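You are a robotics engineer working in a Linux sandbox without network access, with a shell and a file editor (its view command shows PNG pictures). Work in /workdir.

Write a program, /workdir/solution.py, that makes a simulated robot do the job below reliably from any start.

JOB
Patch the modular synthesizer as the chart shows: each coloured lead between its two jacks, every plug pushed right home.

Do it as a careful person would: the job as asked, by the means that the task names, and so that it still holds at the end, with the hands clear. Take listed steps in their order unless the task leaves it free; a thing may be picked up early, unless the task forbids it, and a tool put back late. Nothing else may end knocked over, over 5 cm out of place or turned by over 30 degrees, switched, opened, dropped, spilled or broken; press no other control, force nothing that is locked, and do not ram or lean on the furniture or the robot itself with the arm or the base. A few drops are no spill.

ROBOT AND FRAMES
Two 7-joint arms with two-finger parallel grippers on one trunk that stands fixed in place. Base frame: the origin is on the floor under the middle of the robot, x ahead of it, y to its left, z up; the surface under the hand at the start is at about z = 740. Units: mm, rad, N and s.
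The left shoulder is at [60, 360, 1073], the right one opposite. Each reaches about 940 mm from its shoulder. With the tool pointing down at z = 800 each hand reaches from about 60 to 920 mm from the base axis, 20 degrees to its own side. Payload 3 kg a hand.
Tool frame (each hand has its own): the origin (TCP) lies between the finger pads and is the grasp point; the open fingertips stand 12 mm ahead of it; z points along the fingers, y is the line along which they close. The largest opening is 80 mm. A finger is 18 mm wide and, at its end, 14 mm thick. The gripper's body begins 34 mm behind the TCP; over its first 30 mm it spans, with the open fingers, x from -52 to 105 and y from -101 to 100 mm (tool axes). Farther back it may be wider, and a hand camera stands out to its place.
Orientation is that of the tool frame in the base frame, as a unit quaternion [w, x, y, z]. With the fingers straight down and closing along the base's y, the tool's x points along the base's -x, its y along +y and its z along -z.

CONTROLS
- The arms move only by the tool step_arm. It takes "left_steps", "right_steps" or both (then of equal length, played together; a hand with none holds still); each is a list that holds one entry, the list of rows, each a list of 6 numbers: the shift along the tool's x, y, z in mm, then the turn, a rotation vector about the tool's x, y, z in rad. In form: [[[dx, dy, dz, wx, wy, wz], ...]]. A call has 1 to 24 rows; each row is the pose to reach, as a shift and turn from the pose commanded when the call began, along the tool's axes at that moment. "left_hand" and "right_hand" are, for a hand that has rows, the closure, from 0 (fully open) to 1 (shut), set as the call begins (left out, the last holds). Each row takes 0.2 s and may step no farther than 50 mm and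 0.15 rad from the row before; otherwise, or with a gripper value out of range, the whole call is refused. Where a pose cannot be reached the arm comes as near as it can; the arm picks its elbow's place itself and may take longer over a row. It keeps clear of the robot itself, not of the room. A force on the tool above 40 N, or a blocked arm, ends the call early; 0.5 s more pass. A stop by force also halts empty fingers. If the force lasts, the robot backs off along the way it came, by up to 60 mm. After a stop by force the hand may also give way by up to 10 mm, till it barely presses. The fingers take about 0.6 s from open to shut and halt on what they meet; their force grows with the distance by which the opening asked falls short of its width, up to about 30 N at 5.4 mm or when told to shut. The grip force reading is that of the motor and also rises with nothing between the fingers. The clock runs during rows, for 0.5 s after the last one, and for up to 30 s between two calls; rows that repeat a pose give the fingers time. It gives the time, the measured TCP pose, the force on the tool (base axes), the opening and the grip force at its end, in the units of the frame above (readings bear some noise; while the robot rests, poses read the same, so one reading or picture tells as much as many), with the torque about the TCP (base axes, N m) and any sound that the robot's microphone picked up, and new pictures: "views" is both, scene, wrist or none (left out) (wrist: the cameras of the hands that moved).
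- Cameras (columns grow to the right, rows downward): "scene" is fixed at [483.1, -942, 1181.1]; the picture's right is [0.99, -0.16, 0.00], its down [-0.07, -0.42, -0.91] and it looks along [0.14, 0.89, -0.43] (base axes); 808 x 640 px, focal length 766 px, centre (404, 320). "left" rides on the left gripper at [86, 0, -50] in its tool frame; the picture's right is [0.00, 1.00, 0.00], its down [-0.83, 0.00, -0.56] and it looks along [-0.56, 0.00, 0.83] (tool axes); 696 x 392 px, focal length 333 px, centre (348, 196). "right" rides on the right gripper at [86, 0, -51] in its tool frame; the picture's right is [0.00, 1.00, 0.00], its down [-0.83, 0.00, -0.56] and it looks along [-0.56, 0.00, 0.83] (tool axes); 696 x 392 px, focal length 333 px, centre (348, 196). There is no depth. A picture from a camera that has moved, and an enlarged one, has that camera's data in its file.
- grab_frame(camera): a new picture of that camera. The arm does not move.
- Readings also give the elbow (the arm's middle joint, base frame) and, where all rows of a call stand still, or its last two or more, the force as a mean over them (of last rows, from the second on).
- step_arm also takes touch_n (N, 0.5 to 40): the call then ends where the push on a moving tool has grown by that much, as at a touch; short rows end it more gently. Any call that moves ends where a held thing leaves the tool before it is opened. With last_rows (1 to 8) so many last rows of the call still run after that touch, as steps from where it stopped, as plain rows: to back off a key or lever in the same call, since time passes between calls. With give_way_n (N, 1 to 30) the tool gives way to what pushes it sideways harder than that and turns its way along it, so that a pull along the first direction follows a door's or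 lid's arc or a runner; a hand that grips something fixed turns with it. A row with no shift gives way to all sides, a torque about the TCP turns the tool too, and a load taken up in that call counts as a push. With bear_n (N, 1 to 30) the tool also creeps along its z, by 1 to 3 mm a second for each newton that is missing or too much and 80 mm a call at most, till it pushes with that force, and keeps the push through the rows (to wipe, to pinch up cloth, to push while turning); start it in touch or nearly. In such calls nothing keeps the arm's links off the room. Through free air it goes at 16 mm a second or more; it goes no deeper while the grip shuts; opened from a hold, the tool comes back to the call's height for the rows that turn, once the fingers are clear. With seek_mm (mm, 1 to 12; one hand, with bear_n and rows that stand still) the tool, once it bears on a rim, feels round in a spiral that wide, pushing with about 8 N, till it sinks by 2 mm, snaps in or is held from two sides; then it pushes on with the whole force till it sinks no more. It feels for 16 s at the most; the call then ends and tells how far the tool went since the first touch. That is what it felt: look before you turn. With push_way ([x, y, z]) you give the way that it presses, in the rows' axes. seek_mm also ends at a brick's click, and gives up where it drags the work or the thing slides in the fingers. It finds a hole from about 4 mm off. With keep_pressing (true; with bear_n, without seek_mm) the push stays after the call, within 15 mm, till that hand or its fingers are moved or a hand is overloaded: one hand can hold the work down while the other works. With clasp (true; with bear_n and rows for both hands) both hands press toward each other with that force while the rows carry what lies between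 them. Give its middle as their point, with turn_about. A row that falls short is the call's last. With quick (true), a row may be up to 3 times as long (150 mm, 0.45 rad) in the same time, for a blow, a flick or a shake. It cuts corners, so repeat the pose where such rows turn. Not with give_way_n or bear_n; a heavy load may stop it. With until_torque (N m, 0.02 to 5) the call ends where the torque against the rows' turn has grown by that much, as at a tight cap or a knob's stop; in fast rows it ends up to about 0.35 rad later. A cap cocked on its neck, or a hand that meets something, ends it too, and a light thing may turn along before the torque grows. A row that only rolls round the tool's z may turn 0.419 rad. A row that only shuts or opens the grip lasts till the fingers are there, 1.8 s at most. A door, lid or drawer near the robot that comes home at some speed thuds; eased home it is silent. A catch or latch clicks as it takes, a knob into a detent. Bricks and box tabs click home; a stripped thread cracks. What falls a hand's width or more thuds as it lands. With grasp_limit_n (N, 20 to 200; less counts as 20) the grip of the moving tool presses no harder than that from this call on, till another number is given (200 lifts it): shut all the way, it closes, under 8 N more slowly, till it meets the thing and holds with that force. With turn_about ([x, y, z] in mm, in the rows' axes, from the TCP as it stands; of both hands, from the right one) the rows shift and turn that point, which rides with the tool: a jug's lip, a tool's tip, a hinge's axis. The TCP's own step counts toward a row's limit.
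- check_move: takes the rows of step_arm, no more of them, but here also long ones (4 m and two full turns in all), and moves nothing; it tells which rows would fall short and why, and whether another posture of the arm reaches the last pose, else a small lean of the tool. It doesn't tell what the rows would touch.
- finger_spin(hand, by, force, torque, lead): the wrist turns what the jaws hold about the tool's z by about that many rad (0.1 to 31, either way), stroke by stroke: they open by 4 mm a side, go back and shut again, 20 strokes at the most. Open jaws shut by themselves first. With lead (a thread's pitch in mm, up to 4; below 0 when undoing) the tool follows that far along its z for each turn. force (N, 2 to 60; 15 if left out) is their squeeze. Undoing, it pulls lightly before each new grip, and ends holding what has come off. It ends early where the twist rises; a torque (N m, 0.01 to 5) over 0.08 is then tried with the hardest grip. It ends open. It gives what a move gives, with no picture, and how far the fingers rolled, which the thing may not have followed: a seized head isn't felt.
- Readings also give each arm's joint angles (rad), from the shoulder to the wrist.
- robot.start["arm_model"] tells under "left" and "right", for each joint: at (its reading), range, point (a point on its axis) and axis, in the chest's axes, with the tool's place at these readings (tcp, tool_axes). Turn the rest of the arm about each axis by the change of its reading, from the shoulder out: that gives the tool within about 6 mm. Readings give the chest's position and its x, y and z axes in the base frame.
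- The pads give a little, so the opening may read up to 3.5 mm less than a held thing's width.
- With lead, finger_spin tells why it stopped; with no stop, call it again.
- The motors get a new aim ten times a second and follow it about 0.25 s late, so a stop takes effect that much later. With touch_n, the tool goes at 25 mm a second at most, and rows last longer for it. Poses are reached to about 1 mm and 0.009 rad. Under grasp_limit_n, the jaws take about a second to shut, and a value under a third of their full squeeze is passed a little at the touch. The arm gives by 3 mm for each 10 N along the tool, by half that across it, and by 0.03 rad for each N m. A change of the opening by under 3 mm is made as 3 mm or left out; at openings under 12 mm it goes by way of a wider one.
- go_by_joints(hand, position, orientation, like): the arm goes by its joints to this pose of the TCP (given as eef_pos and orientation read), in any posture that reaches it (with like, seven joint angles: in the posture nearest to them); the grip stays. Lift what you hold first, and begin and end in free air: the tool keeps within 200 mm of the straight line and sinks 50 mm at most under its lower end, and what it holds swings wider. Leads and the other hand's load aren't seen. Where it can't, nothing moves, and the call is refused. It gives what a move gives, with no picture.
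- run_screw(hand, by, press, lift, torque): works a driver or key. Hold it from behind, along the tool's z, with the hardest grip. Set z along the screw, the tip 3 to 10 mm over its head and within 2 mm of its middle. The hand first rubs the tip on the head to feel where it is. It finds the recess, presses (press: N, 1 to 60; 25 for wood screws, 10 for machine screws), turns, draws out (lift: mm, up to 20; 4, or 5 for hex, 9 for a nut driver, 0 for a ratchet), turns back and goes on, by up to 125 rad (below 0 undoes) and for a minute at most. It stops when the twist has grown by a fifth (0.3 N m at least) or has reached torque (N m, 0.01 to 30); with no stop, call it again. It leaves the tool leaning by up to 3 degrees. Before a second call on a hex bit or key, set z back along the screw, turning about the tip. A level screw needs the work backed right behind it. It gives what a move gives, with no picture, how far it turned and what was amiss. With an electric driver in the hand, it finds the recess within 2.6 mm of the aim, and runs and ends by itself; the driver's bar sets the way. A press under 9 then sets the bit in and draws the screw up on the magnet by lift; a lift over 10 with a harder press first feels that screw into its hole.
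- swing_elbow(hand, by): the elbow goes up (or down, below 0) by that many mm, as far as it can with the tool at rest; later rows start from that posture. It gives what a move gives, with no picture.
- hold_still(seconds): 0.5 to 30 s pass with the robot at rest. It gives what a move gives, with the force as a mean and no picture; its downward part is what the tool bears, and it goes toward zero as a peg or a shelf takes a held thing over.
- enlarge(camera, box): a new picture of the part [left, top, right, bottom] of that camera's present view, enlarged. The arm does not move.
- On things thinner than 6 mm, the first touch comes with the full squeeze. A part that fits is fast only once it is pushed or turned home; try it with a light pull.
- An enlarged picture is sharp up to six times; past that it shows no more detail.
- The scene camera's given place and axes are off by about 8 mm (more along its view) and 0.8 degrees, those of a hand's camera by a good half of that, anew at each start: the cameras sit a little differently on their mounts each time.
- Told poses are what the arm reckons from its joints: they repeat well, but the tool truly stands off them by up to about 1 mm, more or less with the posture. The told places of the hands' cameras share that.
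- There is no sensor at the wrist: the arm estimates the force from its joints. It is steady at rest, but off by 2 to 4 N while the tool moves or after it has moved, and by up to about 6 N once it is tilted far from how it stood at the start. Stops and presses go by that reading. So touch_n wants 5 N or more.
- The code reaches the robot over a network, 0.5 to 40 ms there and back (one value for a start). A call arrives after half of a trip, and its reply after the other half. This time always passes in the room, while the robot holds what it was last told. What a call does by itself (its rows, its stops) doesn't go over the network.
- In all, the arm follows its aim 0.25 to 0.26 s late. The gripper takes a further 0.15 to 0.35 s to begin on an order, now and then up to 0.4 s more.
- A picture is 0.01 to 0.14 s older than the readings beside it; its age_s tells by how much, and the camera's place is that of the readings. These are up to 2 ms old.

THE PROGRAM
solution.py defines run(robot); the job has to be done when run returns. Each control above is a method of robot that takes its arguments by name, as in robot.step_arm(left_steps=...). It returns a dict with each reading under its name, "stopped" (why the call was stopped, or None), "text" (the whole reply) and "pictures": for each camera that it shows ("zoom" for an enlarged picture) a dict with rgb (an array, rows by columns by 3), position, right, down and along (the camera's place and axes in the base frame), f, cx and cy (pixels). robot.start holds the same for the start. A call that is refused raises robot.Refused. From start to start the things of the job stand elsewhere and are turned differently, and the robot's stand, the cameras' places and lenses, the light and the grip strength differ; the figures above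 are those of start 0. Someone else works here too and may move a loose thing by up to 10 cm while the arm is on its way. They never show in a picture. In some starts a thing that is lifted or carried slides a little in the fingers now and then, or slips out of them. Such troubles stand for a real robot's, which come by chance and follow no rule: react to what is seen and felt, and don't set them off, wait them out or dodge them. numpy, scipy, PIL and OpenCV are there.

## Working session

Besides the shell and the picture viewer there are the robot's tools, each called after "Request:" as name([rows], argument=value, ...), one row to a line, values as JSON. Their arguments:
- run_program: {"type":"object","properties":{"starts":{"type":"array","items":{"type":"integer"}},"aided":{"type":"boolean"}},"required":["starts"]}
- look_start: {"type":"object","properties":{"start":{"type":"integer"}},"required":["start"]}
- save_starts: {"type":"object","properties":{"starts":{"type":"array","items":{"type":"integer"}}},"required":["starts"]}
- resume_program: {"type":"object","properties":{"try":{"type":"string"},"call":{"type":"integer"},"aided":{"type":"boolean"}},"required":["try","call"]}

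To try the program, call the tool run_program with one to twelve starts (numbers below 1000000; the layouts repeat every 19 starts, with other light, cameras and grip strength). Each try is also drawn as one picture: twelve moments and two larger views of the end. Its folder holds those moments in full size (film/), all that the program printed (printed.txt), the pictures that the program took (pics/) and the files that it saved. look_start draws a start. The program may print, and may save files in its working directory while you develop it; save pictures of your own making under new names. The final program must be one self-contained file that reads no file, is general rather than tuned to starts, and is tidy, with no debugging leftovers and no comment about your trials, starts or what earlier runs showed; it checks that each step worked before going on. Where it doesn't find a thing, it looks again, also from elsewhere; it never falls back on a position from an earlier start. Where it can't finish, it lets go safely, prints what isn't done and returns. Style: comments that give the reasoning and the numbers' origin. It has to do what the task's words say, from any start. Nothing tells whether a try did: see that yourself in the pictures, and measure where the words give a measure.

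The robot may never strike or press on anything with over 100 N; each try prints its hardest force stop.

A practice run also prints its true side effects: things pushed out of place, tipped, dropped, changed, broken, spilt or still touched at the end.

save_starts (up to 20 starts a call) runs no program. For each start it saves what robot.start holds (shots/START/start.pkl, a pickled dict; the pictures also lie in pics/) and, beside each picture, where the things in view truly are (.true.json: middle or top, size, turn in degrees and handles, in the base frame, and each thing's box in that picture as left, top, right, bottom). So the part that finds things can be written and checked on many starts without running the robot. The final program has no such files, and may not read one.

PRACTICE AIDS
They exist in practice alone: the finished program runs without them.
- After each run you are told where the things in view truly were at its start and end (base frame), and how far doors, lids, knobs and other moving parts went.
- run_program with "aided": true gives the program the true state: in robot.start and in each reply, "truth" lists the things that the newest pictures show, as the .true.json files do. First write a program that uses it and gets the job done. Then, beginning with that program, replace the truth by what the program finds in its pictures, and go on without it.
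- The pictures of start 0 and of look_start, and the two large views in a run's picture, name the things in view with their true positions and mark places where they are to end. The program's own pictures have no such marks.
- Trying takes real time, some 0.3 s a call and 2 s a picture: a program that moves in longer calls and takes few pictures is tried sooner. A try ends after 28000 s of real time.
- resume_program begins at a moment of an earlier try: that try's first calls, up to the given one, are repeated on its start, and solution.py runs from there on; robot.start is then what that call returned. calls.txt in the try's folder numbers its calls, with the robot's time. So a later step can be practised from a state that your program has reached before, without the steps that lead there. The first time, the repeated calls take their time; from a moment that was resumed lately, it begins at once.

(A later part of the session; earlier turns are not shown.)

```bash
cd /workdir; cat src/h_job.py
```

```text
# ---------------------------------------------------------------------------- the job

# The giver's fingers, 18 mm wide, cover this much of a plug's body; the inserter's tips stop
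# 4.5 mm short of them, which is more than the two arms' errors together.
GIVER_COVER, FINGER_GAP = 8.5, 4.5
OFFER_TILT = 40.0  # of the offered plug from the vertical: both wrists stay well inside their range
TAKE_LEAN = 10.0  # of the inserter from the plug's axis: keeps its camera off the giver's body
HANG = 345.0  # over the table, a lead held by one plug hangs free
SEAT_FORCE = 20.0  # seats a plug, and is just under what the pads hold along it
ROUNDS, TRIES_PER_LEAD = 60, 12


class Job:
    def __init__(self, robot):
        self.arms = Arms(robot)
        self.panel = self.chart = self.scene = self.wall = None
        self.seated = set()  # the jacks that have their plug
        self.colour = self.holder = None  # the lead in work and the hand that has it
        self.tries = dict.fromkeys(HUES, 0)
        self.missed = []  # places where a grasp came up empty
        self.doubt = False  # whether a plug that was in may have come out

    # ------------------------------------------------------------------------ looking

    def look_from(self, place, yaw, lean, panel=None):
        """Both hands look from one pose, mirrored, if they reach it; yaw turns the camera outward."""
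        origin, axes = (panel.origin, panel.axes) if panel else (np.zeros(3), np.eye(3))
        goals = {hand: (origin + axes @ np.multiply(place, [1, SIDE[hand], 1]),
                        axes @ upright(-SIDE[hand] * yaw, lean)) for hand in HANDS}
        goals = {hand: goal for hand, goal in goals.items() if self.arms.spare_reach(hand, *goal) > 0}
        if goals:
            self.arms.move(goals, 230, opening=0)  # shut fingers hide least
        return [self.arms.look(hand) for hand in goals]

    def find_panel(self):
        """Find the jacks' pattern, then fit it and the cameras' mounts from nearer by."""
        arms, z = self.arms, TABLE_Z + CASE_HEIGHT
        rings = np.empty((0, 3))
        for place, lean in (((680, 200, 1030), 34), ((660, 150, 980), 10), ((540, 150, 980), 25),
                            ((720, 250, 980), 10)):
            for view in self.look_from(place, 0, lean):
                arms.gain[view.hand] = arms.gain[view.hand] * white_balance(view.rgb)
                rings = np.vstack([rings, find_rings(view, z, (400, 950), (-450, 450))])
            # Shifted along itself the pattern matches 9 jacks at the most, so 11 leave no doubt.
            panel = match_panel(rings, z, list(range(len(JACKS))), 11)
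            if panel:
                break
        else:
            raise Trouble("the synthesizer was not found")
        # Different turns and leans are what tell a camera's mounting error from the panel's place.
        views = [view for pose in (((-40, 160, 110), 0, -10), ((10, 160, 130), 0, 30),
                                   ((10, 160, 120), 85, 10), ((10, 160, 140), 170, 30),
                                   ((30, 170, 110), 170, -5))
                 for view in self.look_from(*pose, panel)]
        panel, mounts, misfit = calibrate(views, panel)
        if misfit > 0.5:  # pixels
            raise Trouble("the pictures of the panel do not agree")
        self.panel, arms.mount = panel, mounts

    def find_chart(self):
        """Read the chart: a reading with every colour stands, any other must come out twice."""
        readings = []
        for place, lean in (((-130, 160, 390), -22), ((-130, 200, 330), -30), ((-60, 150, 350), -15)):
            for view in self.look_from(place, 5, lean, self.panel):
                tiles = [self.arms.enlarge(view.hand, (column, 225), 278) for column in (170, 348, 526)]
                chart = read_chart(tiles)
                if chart and (len(chart) == len(HUES) or chart in readings):
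                    self.chart = chart
                    return
                readings.append(chart)
        raise Trouble("the chart could not be read")

    def follow_panel(self, views):
        """Notice if the synthesizer has been moved: its empty jacks are then elsewhere."""
        panel = self.panel
        empty = [jack for jack in range(len(JACKS)) if jack not in self.seated]
        low, high = panel.jacks.min(0) - 120, panel.jacks.max(0) + 120
        rings = np.vstack([find_rings(view, panel.z, (low[0], high[0]), (low[1], high[1]))
                           for view in views])
        if len(rings) == 0:
            return
        in_place = (cKDTree(rings).query(panel.jacks[empty])[0] < 4).sum()
        if in_place < len(empty) / 3:
            moved = match_panel(rings, panel.z, empty, max(4, int(0.7 * len(empty))))
            if moved and np.linalg.norm(moved.origin - panel.origin) < 130:
                self.panel = moved

    def survey(self, colours):
        """Look over the table, from more and more places until each lead has shown a plug."""
        views = []
        for number, pose in enumerate((((600, 260, 1050), 0, 34), ((620, 260, 1050), 0, 0),
                                       ((440, 160, 1050), 0, 34), ((640, 330, 1000), 80, 25))):
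            views += self.look_from(*pose)
            if number == 0:
                self.follow_panel(views)
                self.wall = self.wall or find_wall(views[0], self.panel.table)
            begun = [colour for colour in self.chart if self.anchor(colour) is not None]
            self.scene = Scene(views, self.panel, begun)
            shown = [len(self.scene.plugs(colour)) for colour in colours]
            wanted = [len(self.open_jacks(colour)) if number == 0 else 1 for colour in colours]
            if np.all(np.array(shown) >= wanted):
                break

    # ------------------------------------------------------------------------ planning

    def open_jacks(self, colour):
        return [jack for jack in self.chart[colour] if jack not in self.seated]

    def anchor(self, colour):
        """The jack that holds one plug of this lead, or None."""
        return next((jack for jack in self.chart[colour] if jack in self.seated), None)

    def clear(self, place, axes):
        """Whether an upright hand keeps off the wall, and off the case, which is as high as its body."""
        if place[1] > self.wall - 125:  # the forearm bulges that far
            return False
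        if place[2] > self.panel.z:
            return self.panel.local(place)[0] < KNOBS_X - 30
        points = np.vstack([grid((low[0], high[0] + 1), (low[1], high[1] + 1), 0, 2).reshape(-1, 3)[::7]
                            for low, high in hand_boxes(40)[4:]])
        return self.panel.distance(place + points @ axes.T).min() > 7

    def grasp_cost(self, colour, grasp):
        """The lower the better; infinite if the hand can't get there."""
        above = grasp.place + 80 * UP
        if (min(self.arms.spare_reach(grasp.hand, place, grasp.axes) for place in (grasp.place, above)) < 5
                or not self.clear(grasp.place, grasp.axes)):
            return np.inf
        crowded = np.clip(6 - self.scene.room(colour, grasp.footprint()), 0, 4)
        missed = sum(np.linalg.norm(grasp.point - point) < 12 for point in self.missed)
        cramped = max(grasp.place[1] - self.wall + 180, -SIDE[grasp.hand] * grasp.place[1] - 60, 0)
        return abs(grasp.skew) / 20 + crowded + 3 * missed + cramped / 100

    def insertion_axes(self, hand, jack, cord_heading, way=None):
        """How the hand best stands over a jack with the plug upright, or None if it can't.

        The cord leaves the fingers on the side away from the camera and should point to where the
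        rest of the lead is. way is the plug's axis in the tool.
        """
        way = turn("y", -TAKE_LEAN)[:, 2] if way is None else way
        sine = np.cross(way, UP)
        lean = from_rotvec(unit(sine) * np.arcsin(np.linalg.norm(sine)))
        place = self.panel.jacks[jack] + 25 * UP
        best = (np.inf, None)
        for yaw in range(-180, 180, 10):
            axes = upright(yaw) @ lean
            _, twist, strain = self.arms.attitude(hand, place, axes)
            if self.arms.spare_reach(hand, place, axes) > 10 and abs(twist - cord_heading) < best[0]:
                best = (abs(twist - cord_heading), axes)
        return best[1]

    def cord_heading(self, hand, jack, anchor):
        """Where a plug's cord should point: to the robot, or a little in front of the other plug."""
        if anchor is None:
            return -SIDE[hand] * 180
        toward = heading(self.panel.jacks[anchor] - self.panel.jacks[jack])
        return toward + 30 * np.sign(toward)

    def best_way(self, colour, plugs, jacks, anchor):
        """The cheapest (cost, grasp, jack) that brings one of the plugs into one of the jacks."""
        best = (np.inf, None, None)
        for inserter, jack in itertools.product(HANDS, jacks):
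            wanted = self.cord_heading(inserter, jack, anchor)
            if self.insertion_axes(inserter, jack, wanted) is None:
                continue
            # Working from the inserter's own side across, the cord trails behind its hand.
            other, = set(self.chart[colour]) - {jack}
            outward = SIDE[inserter] * (JACK_XY[jack, 1] - JACK_XY[other, 1]) > 0
            awkward = outward != (anchor is None)
            for plug, skew in itertools.product(plugs, (0, 15, -15, 30, -30)):
                grasp = self.front_grasp(OTHER[inserter], plug, skew)
                cost = self.grasp_cost(colour, grasp) + 0.5 * awkward + 1 - plug.match
                best = min(best, (cost, grasp, jack), key=lambda way: way[0])
        return best

    @staticmethod
    def front_grasp(hand, plug, skew):
        back = GIVER_COVER - 9
        return Grasp(hand, plug.front - back * plug.way, plug.way, skew, back)

    def best_hold(self, colour):
        """The cheapest (cost, grasp) that gets hold of the lead at all, by a plug or by its cord."""
        grasps = [Grasp(hand, plug.middle, sign * plug.way, skew, BODY / 2)
                  for plug in self.scene.plugs(colour) for hand in HANDS for sign in (1, -1)
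                  for skew in (0, 20, -20, 40, -40)]
        best = min(((self.grasp_cost(colour, grasp), grasp) for grasp in grasps),
                   key=lambda hold: hold[0], default=(np.inf, None))
        if best[0] < 2:
            return best
        for points in (self.scene.on_table[colour], self.scene.on_panel[colour]):
            for point in points[::len(points) // 30 + 1]:
                stretch = cord_near(points, point)
                for hand, sign, skew in itertools.product(HANDS, (1, -1), (0, 30, -30, 55, -55)):
                    if stretch:
                        grasp = Grasp(hand, stretch[0], sign * stretch[1], skew)
                        cost = self.grasp_cost(colour, grasp) + 2 + 2 * (point[2] > self.panel.z)
                        best = min(best, (cost, grasp), key=lambda hold: hold[0])
        return best

    def choose(self, colours):
        """The lead to do next, with (grasp, jack); jack is None if it must be laid anew first.

        Loops hang forward over the front row, so that row is filled first. A lead that lies on the
        panel goes before all, and one with another lead across its plugs waits.
        """
        plans = []
        for colour in colours:
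            anchor = self.anchor(colour)
            cost, grasp, jack = self.best_way(colour, self.scene.plugs(colour),
                                              self.open_jacks(colour), anchor)
            if cost > 2.5 and anchor is None:
                hold_cost, hold = self.best_hold(colour)
                if hold_cost + 2.5 < cost:
                    cost, grasp, jack = hold_cost + 0.5, hold, None
            elif cost > 6:
                grasp = None
            cost += 1.5 * sum(JACK_XY[jack, 0] > 0 for jack in self.chart[colour])
            cost += 0.7 * max(self.tries[colour] - 2, 0) - 6 * self.scene.lies_on_panel(colour)
            plans.append((cost, colour, grasp, jack))
        return min(plans, key=lambda plan: plan[0])[1:]

    # ------------------------------------------------------------------------ picking up

    def park(self, hand):
        """Get an empty hand out of the other's way, by its joints: that keeps the elbow in."""
        place = np.array([430, min(self.wall - 170, 440) if hand == "left" else -470, 1150])
        if np.linalg.norm(self.arms.pose(hand)[0] - place) > 20:
            try:
                self.arms.unwind(hand, place, upright(0, 10))
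            except self.arms.robot.Refused:
                self.arms.go(hand, place, upright(0, 10))

    def aim(self, colour, grasp):
        """Look from over the grasp and correct it, since the lead may have been moved meanwhile."""
        arms, hand = self.arms, grasp.hand
        for height in (80, 35, 35, 35):
            arms.go(hand, grasp.place + height * UP, grasp.axes, opening=grasp.opening)
            view = arms.look(hand)
            if grasp.on_plug:
                plugs = find_plugs(view, colour, grasp.top)
                seen = [grasp.moved_to(plug) for plug in plugs if plug.match > 0.65]
            else:
                points = view.on_plane(np.argwhere(view.mask(colour))[:, ::-1], grasp.point[2])
                stretch = cord_near(points, grasp.point)
                seen = [Grasp(hand, stretch[0], grasp.way, grasp.skew)] if stretch else []
            new = min(seen, key=lambda new: np.linalg.norm(new.point - grasp.point), default=None)
            if new is None or np.linalg.norm(new.point - grasp.point) > 20:
                raise Trouble(f"the {colour} lead is not where it was")
            settled = np.linalg.norm(new.point - grasp.point) < 5 and new.way @ grasp.way > 0.98
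            grasp = new
            if not self.clear(grasp.place, grasp.axes):
                raise Trouble(f"the {colour} lead is too close to the case")
            if settled and height < 80:
                return grasp
        raise Trouble(f"the {colour} lead does not lie still")

    def pick(self, colour, grasp):
        arms, hand = self.arms, grasp.hand
        self.park(OTHER[hand])
        arms.go(hand, grasp.place + 190 * UP, grasp.axes)  # over the loops that stand on the panel
        self.missed.append(grasp.point)
        grasp = self.aim(colour, grasp)
        arms.go(hand, grasp.place + 7 * UP, grasp.axes, speed=80)
        arms.go(hand, grasp.place - 4 * UP, speed=10, touch_n=6)
        width = arms.grip(hand, 0)
        if not (8.5 < width < 12.5 if grasp.on_plug else 0.7 < width < 12.5):
            arms.grip(hand, grasp.opening)
            raise Trouble(f"the fingers closed to {width:.1f} mm, which is not the {colour} lead")
        self.missed.pop()
        self.holder = hand
        if self.anchor(colour) is None:
            if self.scene.pinned(colour) and grasp.top < self.panel.z - 10:
                self.draw_out(grasp)
< truncated lines 276-340 >
...(np.radians(OFFER_TILT)), np.cos(np.radians(OFFER_TILT))
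        way, normal = outward * sine - UP * cosine, outward * cosine + UP * sine
        offer = np.stack([way, np.cross(way, normal), -normal], 1)
        take = np.stack([normal, np.cross(way, normal), way], 1) @ turn("y", TAKE_LEAN)
        expected = Plug([GIVER_COVER - 9, 0, FINGERTIP - BODY_RADIUS], [1, 0, 0])
        arms.go(giver, point - offer @ expected.front, offer, speed=150)
        if giver == "left" and arms.state["left_elbow"][1] > self.wall - 200:
            arms.call("swing_elbow", hand=giver, by=150)  # up is also in, away from the wall
        expected = expected.carried_by(arms.pose(giver))

        # Two views with one orientation: what is left of the mount's error then nearly cancels.
        views = []
        for side in (-100, 100):
            arms.go(inserter, expected.front + take @ [0, side * np.sign(take[0, 1]), -125], take, opening=32)
            views.append(arms.look(inserter, expected.middle, 90))

        def doubts(plug):
            return [*(plug.front - expected.front) / 8, *(plug.way - expected.way) / 0.2]

        guesses = [Plug(expected.front + slid * way, way) for slid in (0, 5, -5)]
        plug = max((fit_plug(views, colour, guess, doubts, 5.0) for guess in guesses),
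                   key=lambda plug: plug.match)
        cover = plug.seen_from(arms.pose(giver)).front[0] + 9
        if plug.match < 0.5 or cover > 13 or plug.way @ way < np.cos(np.radians(16)):
            raise Trouble(f"the {colour} plug does not sit right in the {giver} hand")

        # The pads then touch the body from 5 mm ahead of the TCP, 7 mm to either side.
        back = max(cover, GIVER_COVER) + FINGER_GAP + 7
        place = plug.front - back * plug.way - 5 * take[:, 2]
        arms.go(inserter, place - 45 * way + 15 * normal)  # from above: the cord droops below
        arms.go(inserter, place - 8 * way + 3 * normal, speed=60)
        arms.go(inserter, place, speed=20, touch_n=8)
        held = plug.seen_from(arms.pose(inserter))
        width = arms.grip(inserter, 0)
        if not 8.5 < width < 12.0 or held.front[2] > 31:
            arms.grip(inserter, 32)
            arms.go(inserter, place - 100 * way)
            raise Trouble(f"the {inserter} hand did not get the {colour} plug")
        self.holder = inserter
        arms.grip(giver, 30)
        arms.go(giver, arms.pose(giver)[0] + 100 * normal + 50 * way, speed=120)
        self.park(giver)
        return Plug(held.front * [1, 0, 1], held.way * [1, 0, 1])

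    # ------------------------------------------------------------------------ plugging in

    def trail(self, hand, colour, jack, held):
        """Bring the first plug over its jack so that the second lies down where a giver gets it."""
        arms, target = self.arms, self.panel.jacks[jack]
        other, = set(self.chart[colour]) - {jack}
        best = (np.inf, None)
        for angle in self.panel.yaw + np.arange(-50, 51, 10):
            way = level(180 + angle)
            # The cord goes 50 mm up from the plug and 130 down, which leaves this much to lie flat.
            plug = Plug(at_height(target + 215 * way, self.panel.table + BODY_RADIUS), way)
            line = plug.front - np.arange(-40, 61, 10)[:, None] * way
            cost = (min(self.best_way(colour, [plug], [other], jack)[0], 9)
                    + abs(angle) / 40 - self.scene.room(colour, line) / 10)
            best = min(best, (cost, plug), key=lambda landing: landing[0])
        landing = best[1]
        wanted = -SIDE[hand] * 180 + wrap(heading(landing.way) - 180)
        axes = self.insertion_axes(hand, jack, wanted, held.way)
        if axes is None:
            raise Trouble(f"the {hand} hand can't reach the {colour} jack")
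        arms.go(hand, at_height(landing.front - 15 * landing.way, self.panel.table + HANG), axes, speed=150)
        arms.go(hand, at_height(landing.front - 15 * landing.way, self.panel.table + HANG - 50), speed=100)
        return axes

    def see_held(self, view, colour, held):
        """The plug's pose in the hand. The jaws centre it; it can only slide or swing between them."""
        def doubts(plug):
            seen = plug.seen_from(view.tool)
            shift = seen.middle - held.middle
            slid = shift @ held.way
            return [slid / 4, *(shift - slid * held.way) / 0.7, *(seen.way - held.way) / 0.05]

        guesses = [Plug(held.front + slid * held.way, held.way) for slid in (0, 4, -4)]
        plug = max((fit_plug([view], colour, guess.carried_by(view.tool), doubts) for guess in guesses),
                   key=lambda plug: plug.match)
        return plug.seen_from(view.tool)

    def see_jack(self, view, jack):
        """The jack's place by its own ring, else by the rings round it, else by the panel's fit."""
        jacks = self.panel.jacks
        indices, pixels = sight_jacks(view, self.panel)
        if not indices:
            return jacks[jack]
        offsets = view.on_plane(pixels, self.panel.z) - jacks[indices]
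        return jacks[jack] + (offsets[indices.index(jack)] if jack in indices else np.median(offsets, 0))

    def insert(self, hand, colour, jack, held, axes):
        arms, target = self.arms, self.panel.jacks[jack]
        arms.go(hand, target + 70 * UP - axes @ held.tip, axes, speed=110)  # over the other plugs
        for attempt in range(4):
            arms.go(hand, target + 16 * UP - axes @ held.tip, axes, speed=80)
            view = arms.look(hand, target + 15 * UP, 130)
            seen = self.see_held(view, colour, held)
            if seen.match < 0.3 and arms.opening(hand) < 8:
                raise Trouble(f"the {colour} plug is no longer in the hand")
            held = seen if seen.match > 0.4 else held
            target = self.see_jack(view, jack)
            place, now = arms.pose(hand)
            arms.go(hand, target + 3 * UP - now @ held.tip, speed=40)
            sounds = len(arms.heard)
            arms.call("step_arm", **{hand + "_steps": [[[0.0] * 6] * 4]}, bear_n=SEAT_FORCE,
                      seek_mm=4 + attempt, push_way=(-UP @ now).tolist())
            snapped = any("snap" in sound for sound in arms.heard[sounds:])
            view = arms.look(hand, target + 10 * UP, 80)
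            seen = self.see_held(view, colour, held)
            held = seen if seen.match > 0.4 else held
            plug = held.carried_by(view.tool)
            proud = plug.front[2] - self.panel.z
            log("    insert", colour, jack, "snap", snapped, "proud", round(proud, 2), "off", plug.front - target, "match", round(seen.match, 2))
            if proud < PIN - 6 and np.linalg.norm((plug.tip - target)[:2]) < 5:
                break
        else:
            arms.go(hand, arms.pose(hand)[0] + 70 * UP, speed=80)
            raise Trouble(f"the {colour} plug did not go into its jack")
        arms.grip(hand, 19)
        self.holder = None
        self.seated.add(jack)
        if not (snapped and proud < 2):
            self.press_home(hand, jack, axes, proud)
        arms.go(hand, arms.pose(hand)[0] + 170 * UP, speed=130)

    def press_home(self, hand, jack, axes, proud):
        """Push on a standing plug's shoulder with the fingers shut round its sleeve: that can't slide."""
        arms = self.arms
        axes = upright(heading(-axes[:, 0]))
        shoulder = self.panel.jacks[jack] + (max(proud, 0) + BODY + FINGERTIP) * UP
        arms.go(hand, shoulder + 2.5 * UP, axes, speed=60, opening=19)
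        arms.grip(hand, 0)
        arms.call("step_arm", **{hand + "_steps": [[[0.0] * 6] * 12]}, bear_n=30)
        arms.grip(hand, 19)

    def reach_over(self, jack):
        """Bring the nearer hand over a plug that is in, fingers open. Returns it and its axes."""
        arms, target = self.arms, self.panel.jacks[jack]
        hand = "left" if target[1] > 0 else "right"
        axes = self.insertion_axes(hand, jack, -SIDE[hand] * 180)
        if axes is None:
            raise Trouble("no hand reaches the jack")
        self.park(OTHER[hand])
        arms.go(hand, target + 200 * UP, axes, opening=22)
        arms.go(hand, target + 75 * UP - 5 * axes[:, 2], speed=100)
        return hand, axes

    def unplug(self, colour, jack):
        """Pull a lead's one plug out again and lift the lead. Returns the hand and the plug in it."""
        arms, target = self.arms, self.panel.jacks[jack]
        hand, axes = self.reach_over(jack)
        place = target + (GIVER_COVER + FINGER_GAP + 7) * UP - 5 * axes[:, 2]
        arms.go(hand, place, speed=25, touch_n=10)
        held = Plug(target, -UP).seen_from(arms.pose(hand))
        if not 8.5 < arms.grip(hand, 0) < 12.5:
            self.doubt = True
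            raise Trouble(f"the {colour} plug could not be gripped in its jack")
        self.holder = hand
        self.seated.discard(jack)
        arms.go(hand, place + 30 * UP, speed=30)
        self.lift(hand)
        return hand, held

    def check_plugs(self):
        """Look at the plugs that are in: from behind, where no cord hangs, then from the front.

        One that is out is to be done again, one that stands proud is pressed home. Returns whether
        all were right.
        """
        unsure = {jack: colour for colour, pair in self.chart.items() for jack in pair if jack in self.seated}
        proud, shown = {}, dict.fromkeys(unsure, 0.0)
        for pose in (((50, 150, 130), 180, 5), ((-50, 150, 130), 0, 0), ((20, 200, 130), 110, 5)):
            for view in self.look_from(*pose, self.panel) if unsure else ():
                for jack in [jack for jack in unsure if SIDE[view.hand] * JACK_XY[jack, 1] > -30]:
                    colour, place = unsure[jack], self.see_jack(view, jack)
                    close = self.arms.look(view.hand, place + 15 * UP, 90)
                    plug = fit_standing(close, colour, place)
                    axis = place + np.arange(4.0, BODY)[:, None] * UP
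                    shown[jack] = max(shown[jack], close.sample(close.mask(colour), axis).mean())
                    log("    check", jack, colour, round(plug.match, 2), plug.front - place, round(shown[jack], 2))
                    if plug.match > 0.6:
                        proud[jack] = plug.front[2] - self.panel.z
                        del unsure[jack]
        out = {jack for jack in unsure if shown[jack] < 0.4}
        self.seated -= out
        self.doubt = False
        loose = [jack for jack in proud if proud[jack] > 2.0]
        for jack in loose:
            hand, axes = self.reach_over(jack)
            self.press_home(hand, jack, axes, proud[jack])
            self.arms.go(hand, self.panel.jacks[jack] + 200 * UP)
        return not out and not loose

    # ------------------------------------------------------------------------ the whole

    def advance(self, colours):
        """One round: plug one plug in, or lay one lead where that will be possible."""
        begun = [colour for colour in colours if self.anchor(colour) is not None]
        colours = begun[:1] or colours
        self.survey(colours)
        colour, grasp, jack = self.choose(colours)
        self.colour, anchor = colour, self.anchor(colour)
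        self.tries[colour] += 1
        log("ROUND", colour, "anchor", anchor, "jack", jack, grasp and (grasp.hand, grasp.point, round(heading(grasp.way)), grasp.skew, grasp.on_plug), "pinned", self.scene.pinned(colour))
        if grasp is None and anchor is None:
            raise Trouble(f"the {colour} lead lies nowhere that a hand can take it")
        if grasp is None:
            jack = anchor
            hand, held = self.unplug(colour, jack)
            anchor = None
        else:
            self.pick(colour, grasp)
            if jack is None:
                self.lay_out(grasp.hand, colour)
                return
            hand, held = OTHER[grasp.hand], self.hand_over(grasp.hand, colour)
        if anchor is None:
            axes = self.trail(hand, colour, jack, held)
        else:
            axes = self.insertion_axes(hand, jack, self.cord_heading(hand, jack, anchor), held.way)
            if axes is None:
                raise Trouble(f"the {hand} hand can't reach the {colour} jack")
        self.insert(hand, colour, jack, held, axes)

    def withdraw(self, hand):
        """Put down what the hand holds, or just open it, and get it up and out of the way."""
        arms = self.arms
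        place, axes = arms.pose(hand)
        if hand == self.holder and arms.opening(hand) > 0.7:
            anchor = self.anchor(self.colour)
            if anchor is None:
                self.lift(hand)
                self.lay_out(hand, self.colour)
            else:
                arms.go(hand, at_height(place, max(place[2], self.panel.z + 110)), speed=80)
                self.put_down(hand, None, self.panel.jacks[anchor] - 200 * self.panel.axes[:, 0])
        elif place[2] < 1130:
            arms.grip(hand, max(arms.opening(hand), 20))
            arms.go(hand, place - 50 * axes[:, 2], speed=80)
            arms.go(hand, at_height(arms.pose(hand)[0], max(place[2] + 30, 1000)))
        self.park(hand)

    def recover(self):
        """After trouble, free both hands: the empty one first, as it may be in the other's way."""
        for hand in sorted(HANDS, key=lambda hand: hand == self.holder):
            for _ in range(3):
                try:
                    self.withdraw(hand)
                    break
                except (Trouble, self.arms.robot.Refused) as trouble:
                    log("TROUBLE in recovery", trouble)
                    self.holder = None if hand == self.holder else self.holder
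        self.holder = None

    def left_to_do(self):
        return [colour for colour in self.chart if self.open_jacks(colour)]

    def patch(self):
        """Work through the leads, and stop once a look at all plugs finds nothing to put right."""
        for _ in range(ROUNDS):
            colours = [colour for colour in self.left_to_do() if self.tries[colour] < TRIES_PER_LEAD]
            sounds = len(self.arms.heard)
            try:
                if self.doubt or not colours:
                    if self.check_plugs() and not colours:
                        return
                else:
                    self.advance(colours)
            except (Trouble, self.arms.robot.Refused) as trouble:
                log("TROUBLE", trouble, "|", [l for l in self.arms.state["text"].splitlines() if not l.startswith(("left_", "right_", "chest"))])
                snap("trouble")
                self.recover()
            self.doubt |= any("pop" in sound for sound in self.arms.heard[sounds:])

    def run(self):
        self.find_panel()
        log("PANEL", self.panel.origin, self.panel.yaw, {h: (m[:3], np.degrees(m[3:])) for h, m in self.arms.mount.items()})
        self.find_chart()
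        self.patch()
        log("WALL", self.wall)
        for hand in HANDS:
            self.park(hand)


def run(robot):
    Job(robot).run()
```

```bash
cd /workdir; sed -n 270,345p src/h_job.py; cat src/a_head.py src/f_hands.py
```

```text
            raise Trouble(f"the fingers closed to {width:.1f} mm, which is not the {colour} lead")
        self.missed.pop()
        self.holder = hand
        if self.anchor(colour) is None:
            if self.scene.pinned(colour) and grasp.top < self.panel.z - 10:
                self.draw_out(grasp)
            self.lift(hand)

    def draw_out(self, grasp):
        """Draw a lead out from under the case, low and along its plug: across, the grip is weak."""
        arms, hand = self.arms, grasp.hand
        start = arms.pose(hand)[0] + 14 * UP  # over the other leads' plugs
        away = heading(grasp.way) if grasp.on_plug and grasp.way[0] < 0 else 180
        best = (-np.inf, start)
        for swerve in (0, 15, -15, 30, -30, 50, -50):
            # Pulled by one end, a loop 130 mm deep needs twice that.
            for length in range(20, 261, 20):
                place = start + length * level(away + swerve)
                if not (self.clear(place, grasp.axes) and place[0] > 260
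                        and -200 < SIDE[hand] * place[1] < 520
                        and arms.spare_reach(hand, place, grasp.axes) > -30):
                    break
                best = max(best, (length - abs(swerve), place), key=lambda pull: pull[0])
        arms.go(hand, start, speed=60)
        arms.go(hand, best[1], speed=90)

    def lift(self, hand):
        """Lift a lead till it hangs free, and bring it in front of the case."""
        arms, z = self.arms, self.panel.table + HANG
        x, y, _ = arms.pose(hand)[0]
        x, y = np.clip(x, 420, 760), SIDE[hand] * np.clip(SIDE[hand] * y, -80, 450)
        arms.go(hand, (x, y, z), speed=150)
        front = self.panel.jacks[:, 0].min() - 100
        if x > front:
            arms.go(hand, (front, y, z), speed=150)

    def put_down(self, hand, start, end):
        """Lay a hanging lead out along the table toward end, and let go of it there."""
        arms, table = self.arms, self.panel.table
        if start is not None:
            arms.go(hand, at_height(start, table + HANG), upright(0), speed=150)
        arms.go(hand, at_height(end, table + 55), upright(0), speed=130)
        arms.go(hand, at_height(end, table + 16), speed=25, touch_n=6)
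        arms.grip(hand, 30)
        self.holder = None
        arms.go(hand, at_height(end, table + 220))

    def lay_out(self, hand, colour):
        """Lay the lead across the free table in front of the case, its far plug toward a giver."""
        front = self.panel.jacks[:, 0].min()
        lines = [np.linspace([front - ahead, -80 * SIDE[hand], 0], [front - ahead, 220 * SIDE[hand], 0], 16)
                 for ahead in (160, 130, 190, 220)]
        line = max(lines, key=lambda line: self.scene.room(colour, line))
        if SIDE[hand] * self.panel.jacks[list(self.chart[colour]), 1].sum() < 0:
            line = line[::-1]  # this hand will be the giver
        self.put_down(hand, line[0], line[-1])

    # ------------------------------------------------------------------------ handing over

    def hand_over(self, giver, colour):
        """The other hand takes the plug from behind. Returns its pose in that hand."""
        arms, inserter, anchor = self.arms, OTHER[giver], self.anchor(colour)
        if anchor is None:
            point = np.array([min(self.panel.origin[0] - 130, 540), 0.0, self.panel.table + HANG])
        else:
            # In front of the plug that is in, and near enough for the cord to stay slack.
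            point = self.panel.origin + self.panel.axes @ [-115, JACK_XY[anchor, 1] + 40 * SIDE[giver], 140]
            point[1] = SIDE[giver] * min(SIDE[giver] * point[1], 100)
            arms.go(giver, arms.pose(giver)[0] + [15, 0, 50], speed=150)
        outward = SIDE[giver] * unit(np.cross(UP, point))  # square to the way from the trunk
        sine, cosine = np.sin(np.radians(OFFER_TILT)), np.cos(np.radians(OFFER_TILT))
        way, normal = outward * sine - UP * cosine, outward * cosine + UP * sine
        offer = np.stack([way, np.cross(way, normal), -normal], 1)
        take = np.stack([normal, np.cross(way, normal), way], 1) @ turn("y", TAKE_LEAN)
        expected = Plug([GIVER_COVER - 9, 0, FINGERTIP - BODY_RADIUS], [1, 0, 0])
        arms.go(giver, point - offer @ expected.front, offer, speed=150)
"""Patch the modular synthesizer as its chart shows.

A plug lies on the table but has to go in upright, between neighbours 34 mm away, and only a hand
that holds it from behind has room for that. So one hand (the giver) picks the plug up by its front
end and holds it out, and the other (the inserter) takes it along its axis and pushes it home.

Lengths are in mm, forces in N and angles in degrees; places are in the base frame unless said.
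"""
import itertools

import cv2
import numpy as np
from scipy.optimize import least_squares
from scipy.spatial import cKDTree
from scipy.spatial.transform import Rotation

# The synthesizer, from the middle of its front row of jacks: x to its back, y to its left.
# The jacks stand on a 34 mm grid in two rows 36 mm apart, each in a dark ring.
JACKS = {
    "SEQ CLOCK": (0, 187), "SEQ GATE": (0, 153), "SEQ PITCH": (36, 187),
    "OSC PITCH": (36, 119), "OSC SINE": (36, 85), "OSC RAMP": (0, 85),
    "ENV GATE": (0, 51), "ENV OUT": (36, 17), "LFO SINE": (0, -17), "LFO SQUARE": (36, -51),
    "FILTER IN": (36, -85), "FILTER CUTOFF": (0, -85), "FILTER OUT": (0, -119),
    "AMP LEVEL": (36, -153), "AMP OUT": (36, -187), "AMP IN": (0, -187),
}
JACK_XY = np.array(list(JACKS.values()), float)
RING_RADIUS = 6.2
CASE_X, CASE_Y, CASE_HEIGHT, KNOBS_X = (-24.0, 112.0), 218.0, 52.0, 95.0
TABLE_Z = 740.0  # from the task; the panel's measured height refines it

# A plug, measured back from the front face of its body: pin ahead, then body, sleeve and cord.
PIN, BODY, SLEEVE = 14.0, 26.0, 10.0
BODY_RADIUS, CORD_RADIUS, CORD_LENGTH = 5.45, 2.0, 296.0
HUES = {"red": 0, "orange": 24, "yellow": 47, "green": 138, "blue": 222, "purple": 270}

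UP = np.array([0.0, 0.0, 1.0])
DOWN = np.diag([-1.0, 1.0, -1.0])  # fingers down, camera toward the robot


class Trouble(Exception):
    """A step did not work; the caller looks again and tries anew."""


# ---------------------------------------------------------------------------- geometry

def unit(v):
    v = np.asarray(v, float)
    return v / np.maximum(np.linalg.norm(v, axis=-1, keepdims=True), 1e-9)


def turn(axis, degrees):
    return Rotation.from_euler(axis, degrees, degrees=True).as_matrix()


def from_rotvec(vector):
    return Rotation.from_rotvec(vector).as_matrix()


def to_rotvec(matrix):
    return Rotation.from_matrix(matrix).as_rotvec()


def heading(v):
    return np.degrees(np.arctan2(v[1], v[0]))


def level(degrees):
    """The level unit vector with this heading."""
    return turn("z", degrees)[:, 0]


def wrap(degrees):
    return (degrees + 180.0) % 360.0 - 180.0


def at_height(point, z):
    return np.array([point[0], point[1], z], float)


def upright(yaw, lean=0.0):
    """Fingers down, turned by yaw; a lean of 34 makes the hand's camera look straight down."""
    return turn("z", yaw) @ turn("y", lean) @ DOWN


# ---------------------------------------------------------------------------- the arms

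HANDS = ("left", "right")
OTHER = {"left": "right", "right": "left"}
SIDE = {"left": 1.0, "right": -1.0}
FINGERTIP = 12.0  # ahead of the TCP


def hand_boxes(opening):
    """The gripper as boxes (low, high) in tool axes: fingers, their cranks, body, box, camera."""
    gap = opening / 2
    boxes = [((-9, gap, -12), (9, gap + 14, 12)), ((-11, gap + 4, -36), (11, gap + 28, -8))]
    boxes += [((low[0], -high[1], low[2]), (high[0], -low[1], high[2])) for low, high in boxes]
    boxes += [((-24, -101, -46), (24, 101, -34)), ((-33, -103, -110), (33, 103, -46)),
              ((-52, -22, -110), (-30, 22, -48)), ((68, -17, -70), (106, 17, -34))]
    return np.array(boxes, float)


class Arms:
    """The robot's controls in terms of poses in the base frame."""

    def __init__(self, robot):
        self.robot, self.state, self.heard = robot, dict(robot.start), []
        self.mount = {hand: np.zeros(6) for hand in HANDS}
        self.gain = {hand: np.ones(3) for hand in HANDS}
        self.lens = {hand: self.view(hand, robot.start["pictures"][hand]) for hand in HANDS}
        self.shoulder = {hand: np.add(robot.start["chest position"],
                                      robot.start["arm_model"][hand]["point"][0]) for hand in HANDS}

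    def call(self, control, **arguments):
        reply = getattr(self.robot, control)(**arguments)
        self.state.update(reply)
        self.heard += [line for line in reply["text"].splitlines() if line.startswith("heard")]
        return reply

    def pose(self, hand):
        w, x, y, z = self.state[hand + "_orientation"]
        place = np.array(self.state[hand + "_eef_pos"], float)
        return place, Rotation.from_quat([x, y, z, w]).as_matrix()

    def force(self, hand):
        return np.array(self.state[hand + "_wrist_force"], float)

    def opening(self, hand):
        return self.state[hand + "_opening"]

    def view(self, hand, picture):
        solids = [(*self.pose(other), low - 1, high + 1) for other in HANDS
                  for low, high in hand_boxes(self.opening(other))[:7 if other == hand else 8]]
        return View(picture, hand, self.pose(hand), self.mount[hand], self.gain[hand], solids)

    def look(self, hand, at=None, width=None):
        """A picture of the hand's camera; with at, an enlarged one about width mm wide there."""
        if at is None:
            return self.view(hand, self.call("grab_frame", camera=hand)["pictures"][hand])
        lens = self.lens[hand]
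        lens.remount(self.mount[hand])
        place, axes = self.pose(hand)
        point = lens.tool[0] + lens.tool[1] @ ((at - place) @ axes)
        depth = max((point - lens.place) @ lens.axes[:, 2], 1.0)
        return self.enlarge(hand, lens.project(point), width * lens.f / depth)

    def enlarge(self, hand, pixel, width):
        size = np.array(self.lens[hand].rgb.shape[1::-1])
        half = size * np.clip(width / size[0], 1 / 6, 0.95) / 2
        middle = np.clip(pixel, half, size - half)
        box = [int(round(side)) for side in (*(middle - half), *(middle + half))]
        return self.view(hand, self.call("enlarge", camera=hand, box=box)["pictures"]["zoom"])

    def attitude(self, hand, place, axes):
        """An orientation as a tilt from straight down and a twist that the last joint can follow.

        That joint turns 164 degrees either way from where the camera points 45 degrees outward of
        the shoulder, so the twist is counted from there. Also returns how far off that it is.
        """
        sine = np.cross(-UP, axes[:, 2])
        tilt = unit(sine) * np.arctan2(np.linalg.norm(sine), -axes[2, 2])
        twist = heading(-(from_rotvec(tilt).T @ axes)[:, 0])
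        middle = heading(place - 207 * axes[:, 2] - self.shoulder[hand]) - 45 * SIDE[hand]
        return tilt, middle + wrap(twist - middle), abs(wrap(twist - middle))

    def spare_reach(self, hand, place, axes):
        """How many mm the pose lies inside the hand's reach; below 0 if it can't be taken.

        From the arm's model: the wrist is 207 mm behind the TCP and 88 mm off the tool's axis, and
        the elbow lets it be 215 to 719 mm from the shoulder.
        """
        to_flange = place - 207 * axes[:, 2] - self.shoulder[hand]
        outward = unit(to_flange - (to_flange @ axes[:, 2]) * axes[:, 2])
        span = np.linalg.norm(to_flange - 88 * outward)
        return min(712 - span, span - 250, 3 * (156 - self.attitude(hand, place, axes)[2]))

    def move(self, goals, speed=200.0, opening=None, **options):
        """Take hands along straight lines to goals, {hand: (place, axes)}; axes None keeps them.

        Returns whether the move was ended by the touch that the options asked for.
        """
        paths, rows = {}, 1.0
        for hand, (place, axes) in goals.items():
            start, start_axes = self.pose(hand)
            tilt, twist, _ = self.attitude(hand, start, start_axes)
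            end = self.attitude(hand, place, start_axes if axes is None else axes)
            shift, swing, spin = place - start, end[0] - tilt, end[1] - twist
            if axes is None or abs(wrap(spin)) < 8:
                spin = wrap(spin)
            paths[hand] = (start, shift, tilt, swing, twist, spin)
            rows = max(rows, np.linalg.norm(shift) / (0.2 * speed),
                       np.hypot(np.linalg.norm(swing), np.radians(spin)) / 0.125)
        calls = int(np.ceil(rows / 21))
        count = int(np.ceil(rows / calls))
        # Easing in and out keeps a hanging lead from swinging, and the last picture sharp.
        shares = np.cumsum([0.3, 0.7] + [1.0] * (count - 2) + [0.7, 0.3] if count > 1 else [1.0])
        for part in range(calls):
            steps = {}
            for hand, (start, shift, tilt, swing, twist, spin) in paths.items():
                place, axes = self.pose(hand)
                steps[hand] = [
                    [*(start + s * shift - place) @ axes,
                     *to_rotvec(axes.T @ from_rotvec(tilt + s * swing) @ upright(twist + s * spin))]
                    for s in (part + shares / shares[-1]) / calls]
            if self.step(steps, opening, **options):
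                return True
        for hand, (place, _) in goals.items():
            if np.linalg.norm(self.pose(hand)[0] - place) > 15:
                raise Trouble(f"the {hand} hand fell short of its goal")
        return False

    def step(self, steps, opening=None, **options):
        for hand, rows in steps.items():
            options[hand + "_steps"] = [np.array(rows, float).tolist()]
            if opening is not None:
                options[hand + "_hand"] = float(1 - opening / 80)
        stopped = self.call("step_arm", **options)["stopped"]
        if stopped and "as much as was asked" not in stopped:
            raise Trouble(stopped)
        return bool(stopped)

    def go(self, hand, place, axes=None, **options):
        return self.move({hand: (np.array(place, float), axes)}, **options)

    def unwind(self, hand, place, axes):
        """Go to a pose in the start's posture; straight moves can leave a shoulder turned over."""
        x, y, z, w = Rotation.from_matrix(axes).as_quat()
        self.call("go_by_joints", hand=hand, position=list(place), orientation=[w, x, y, z],
                  like=self.robot.start[hand + "_joint angles"])

    def grip(self, hand, opening):
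        self.step({hand: [np.zeros(6)] * 2}, opening)
        return self.opening(hand)
```

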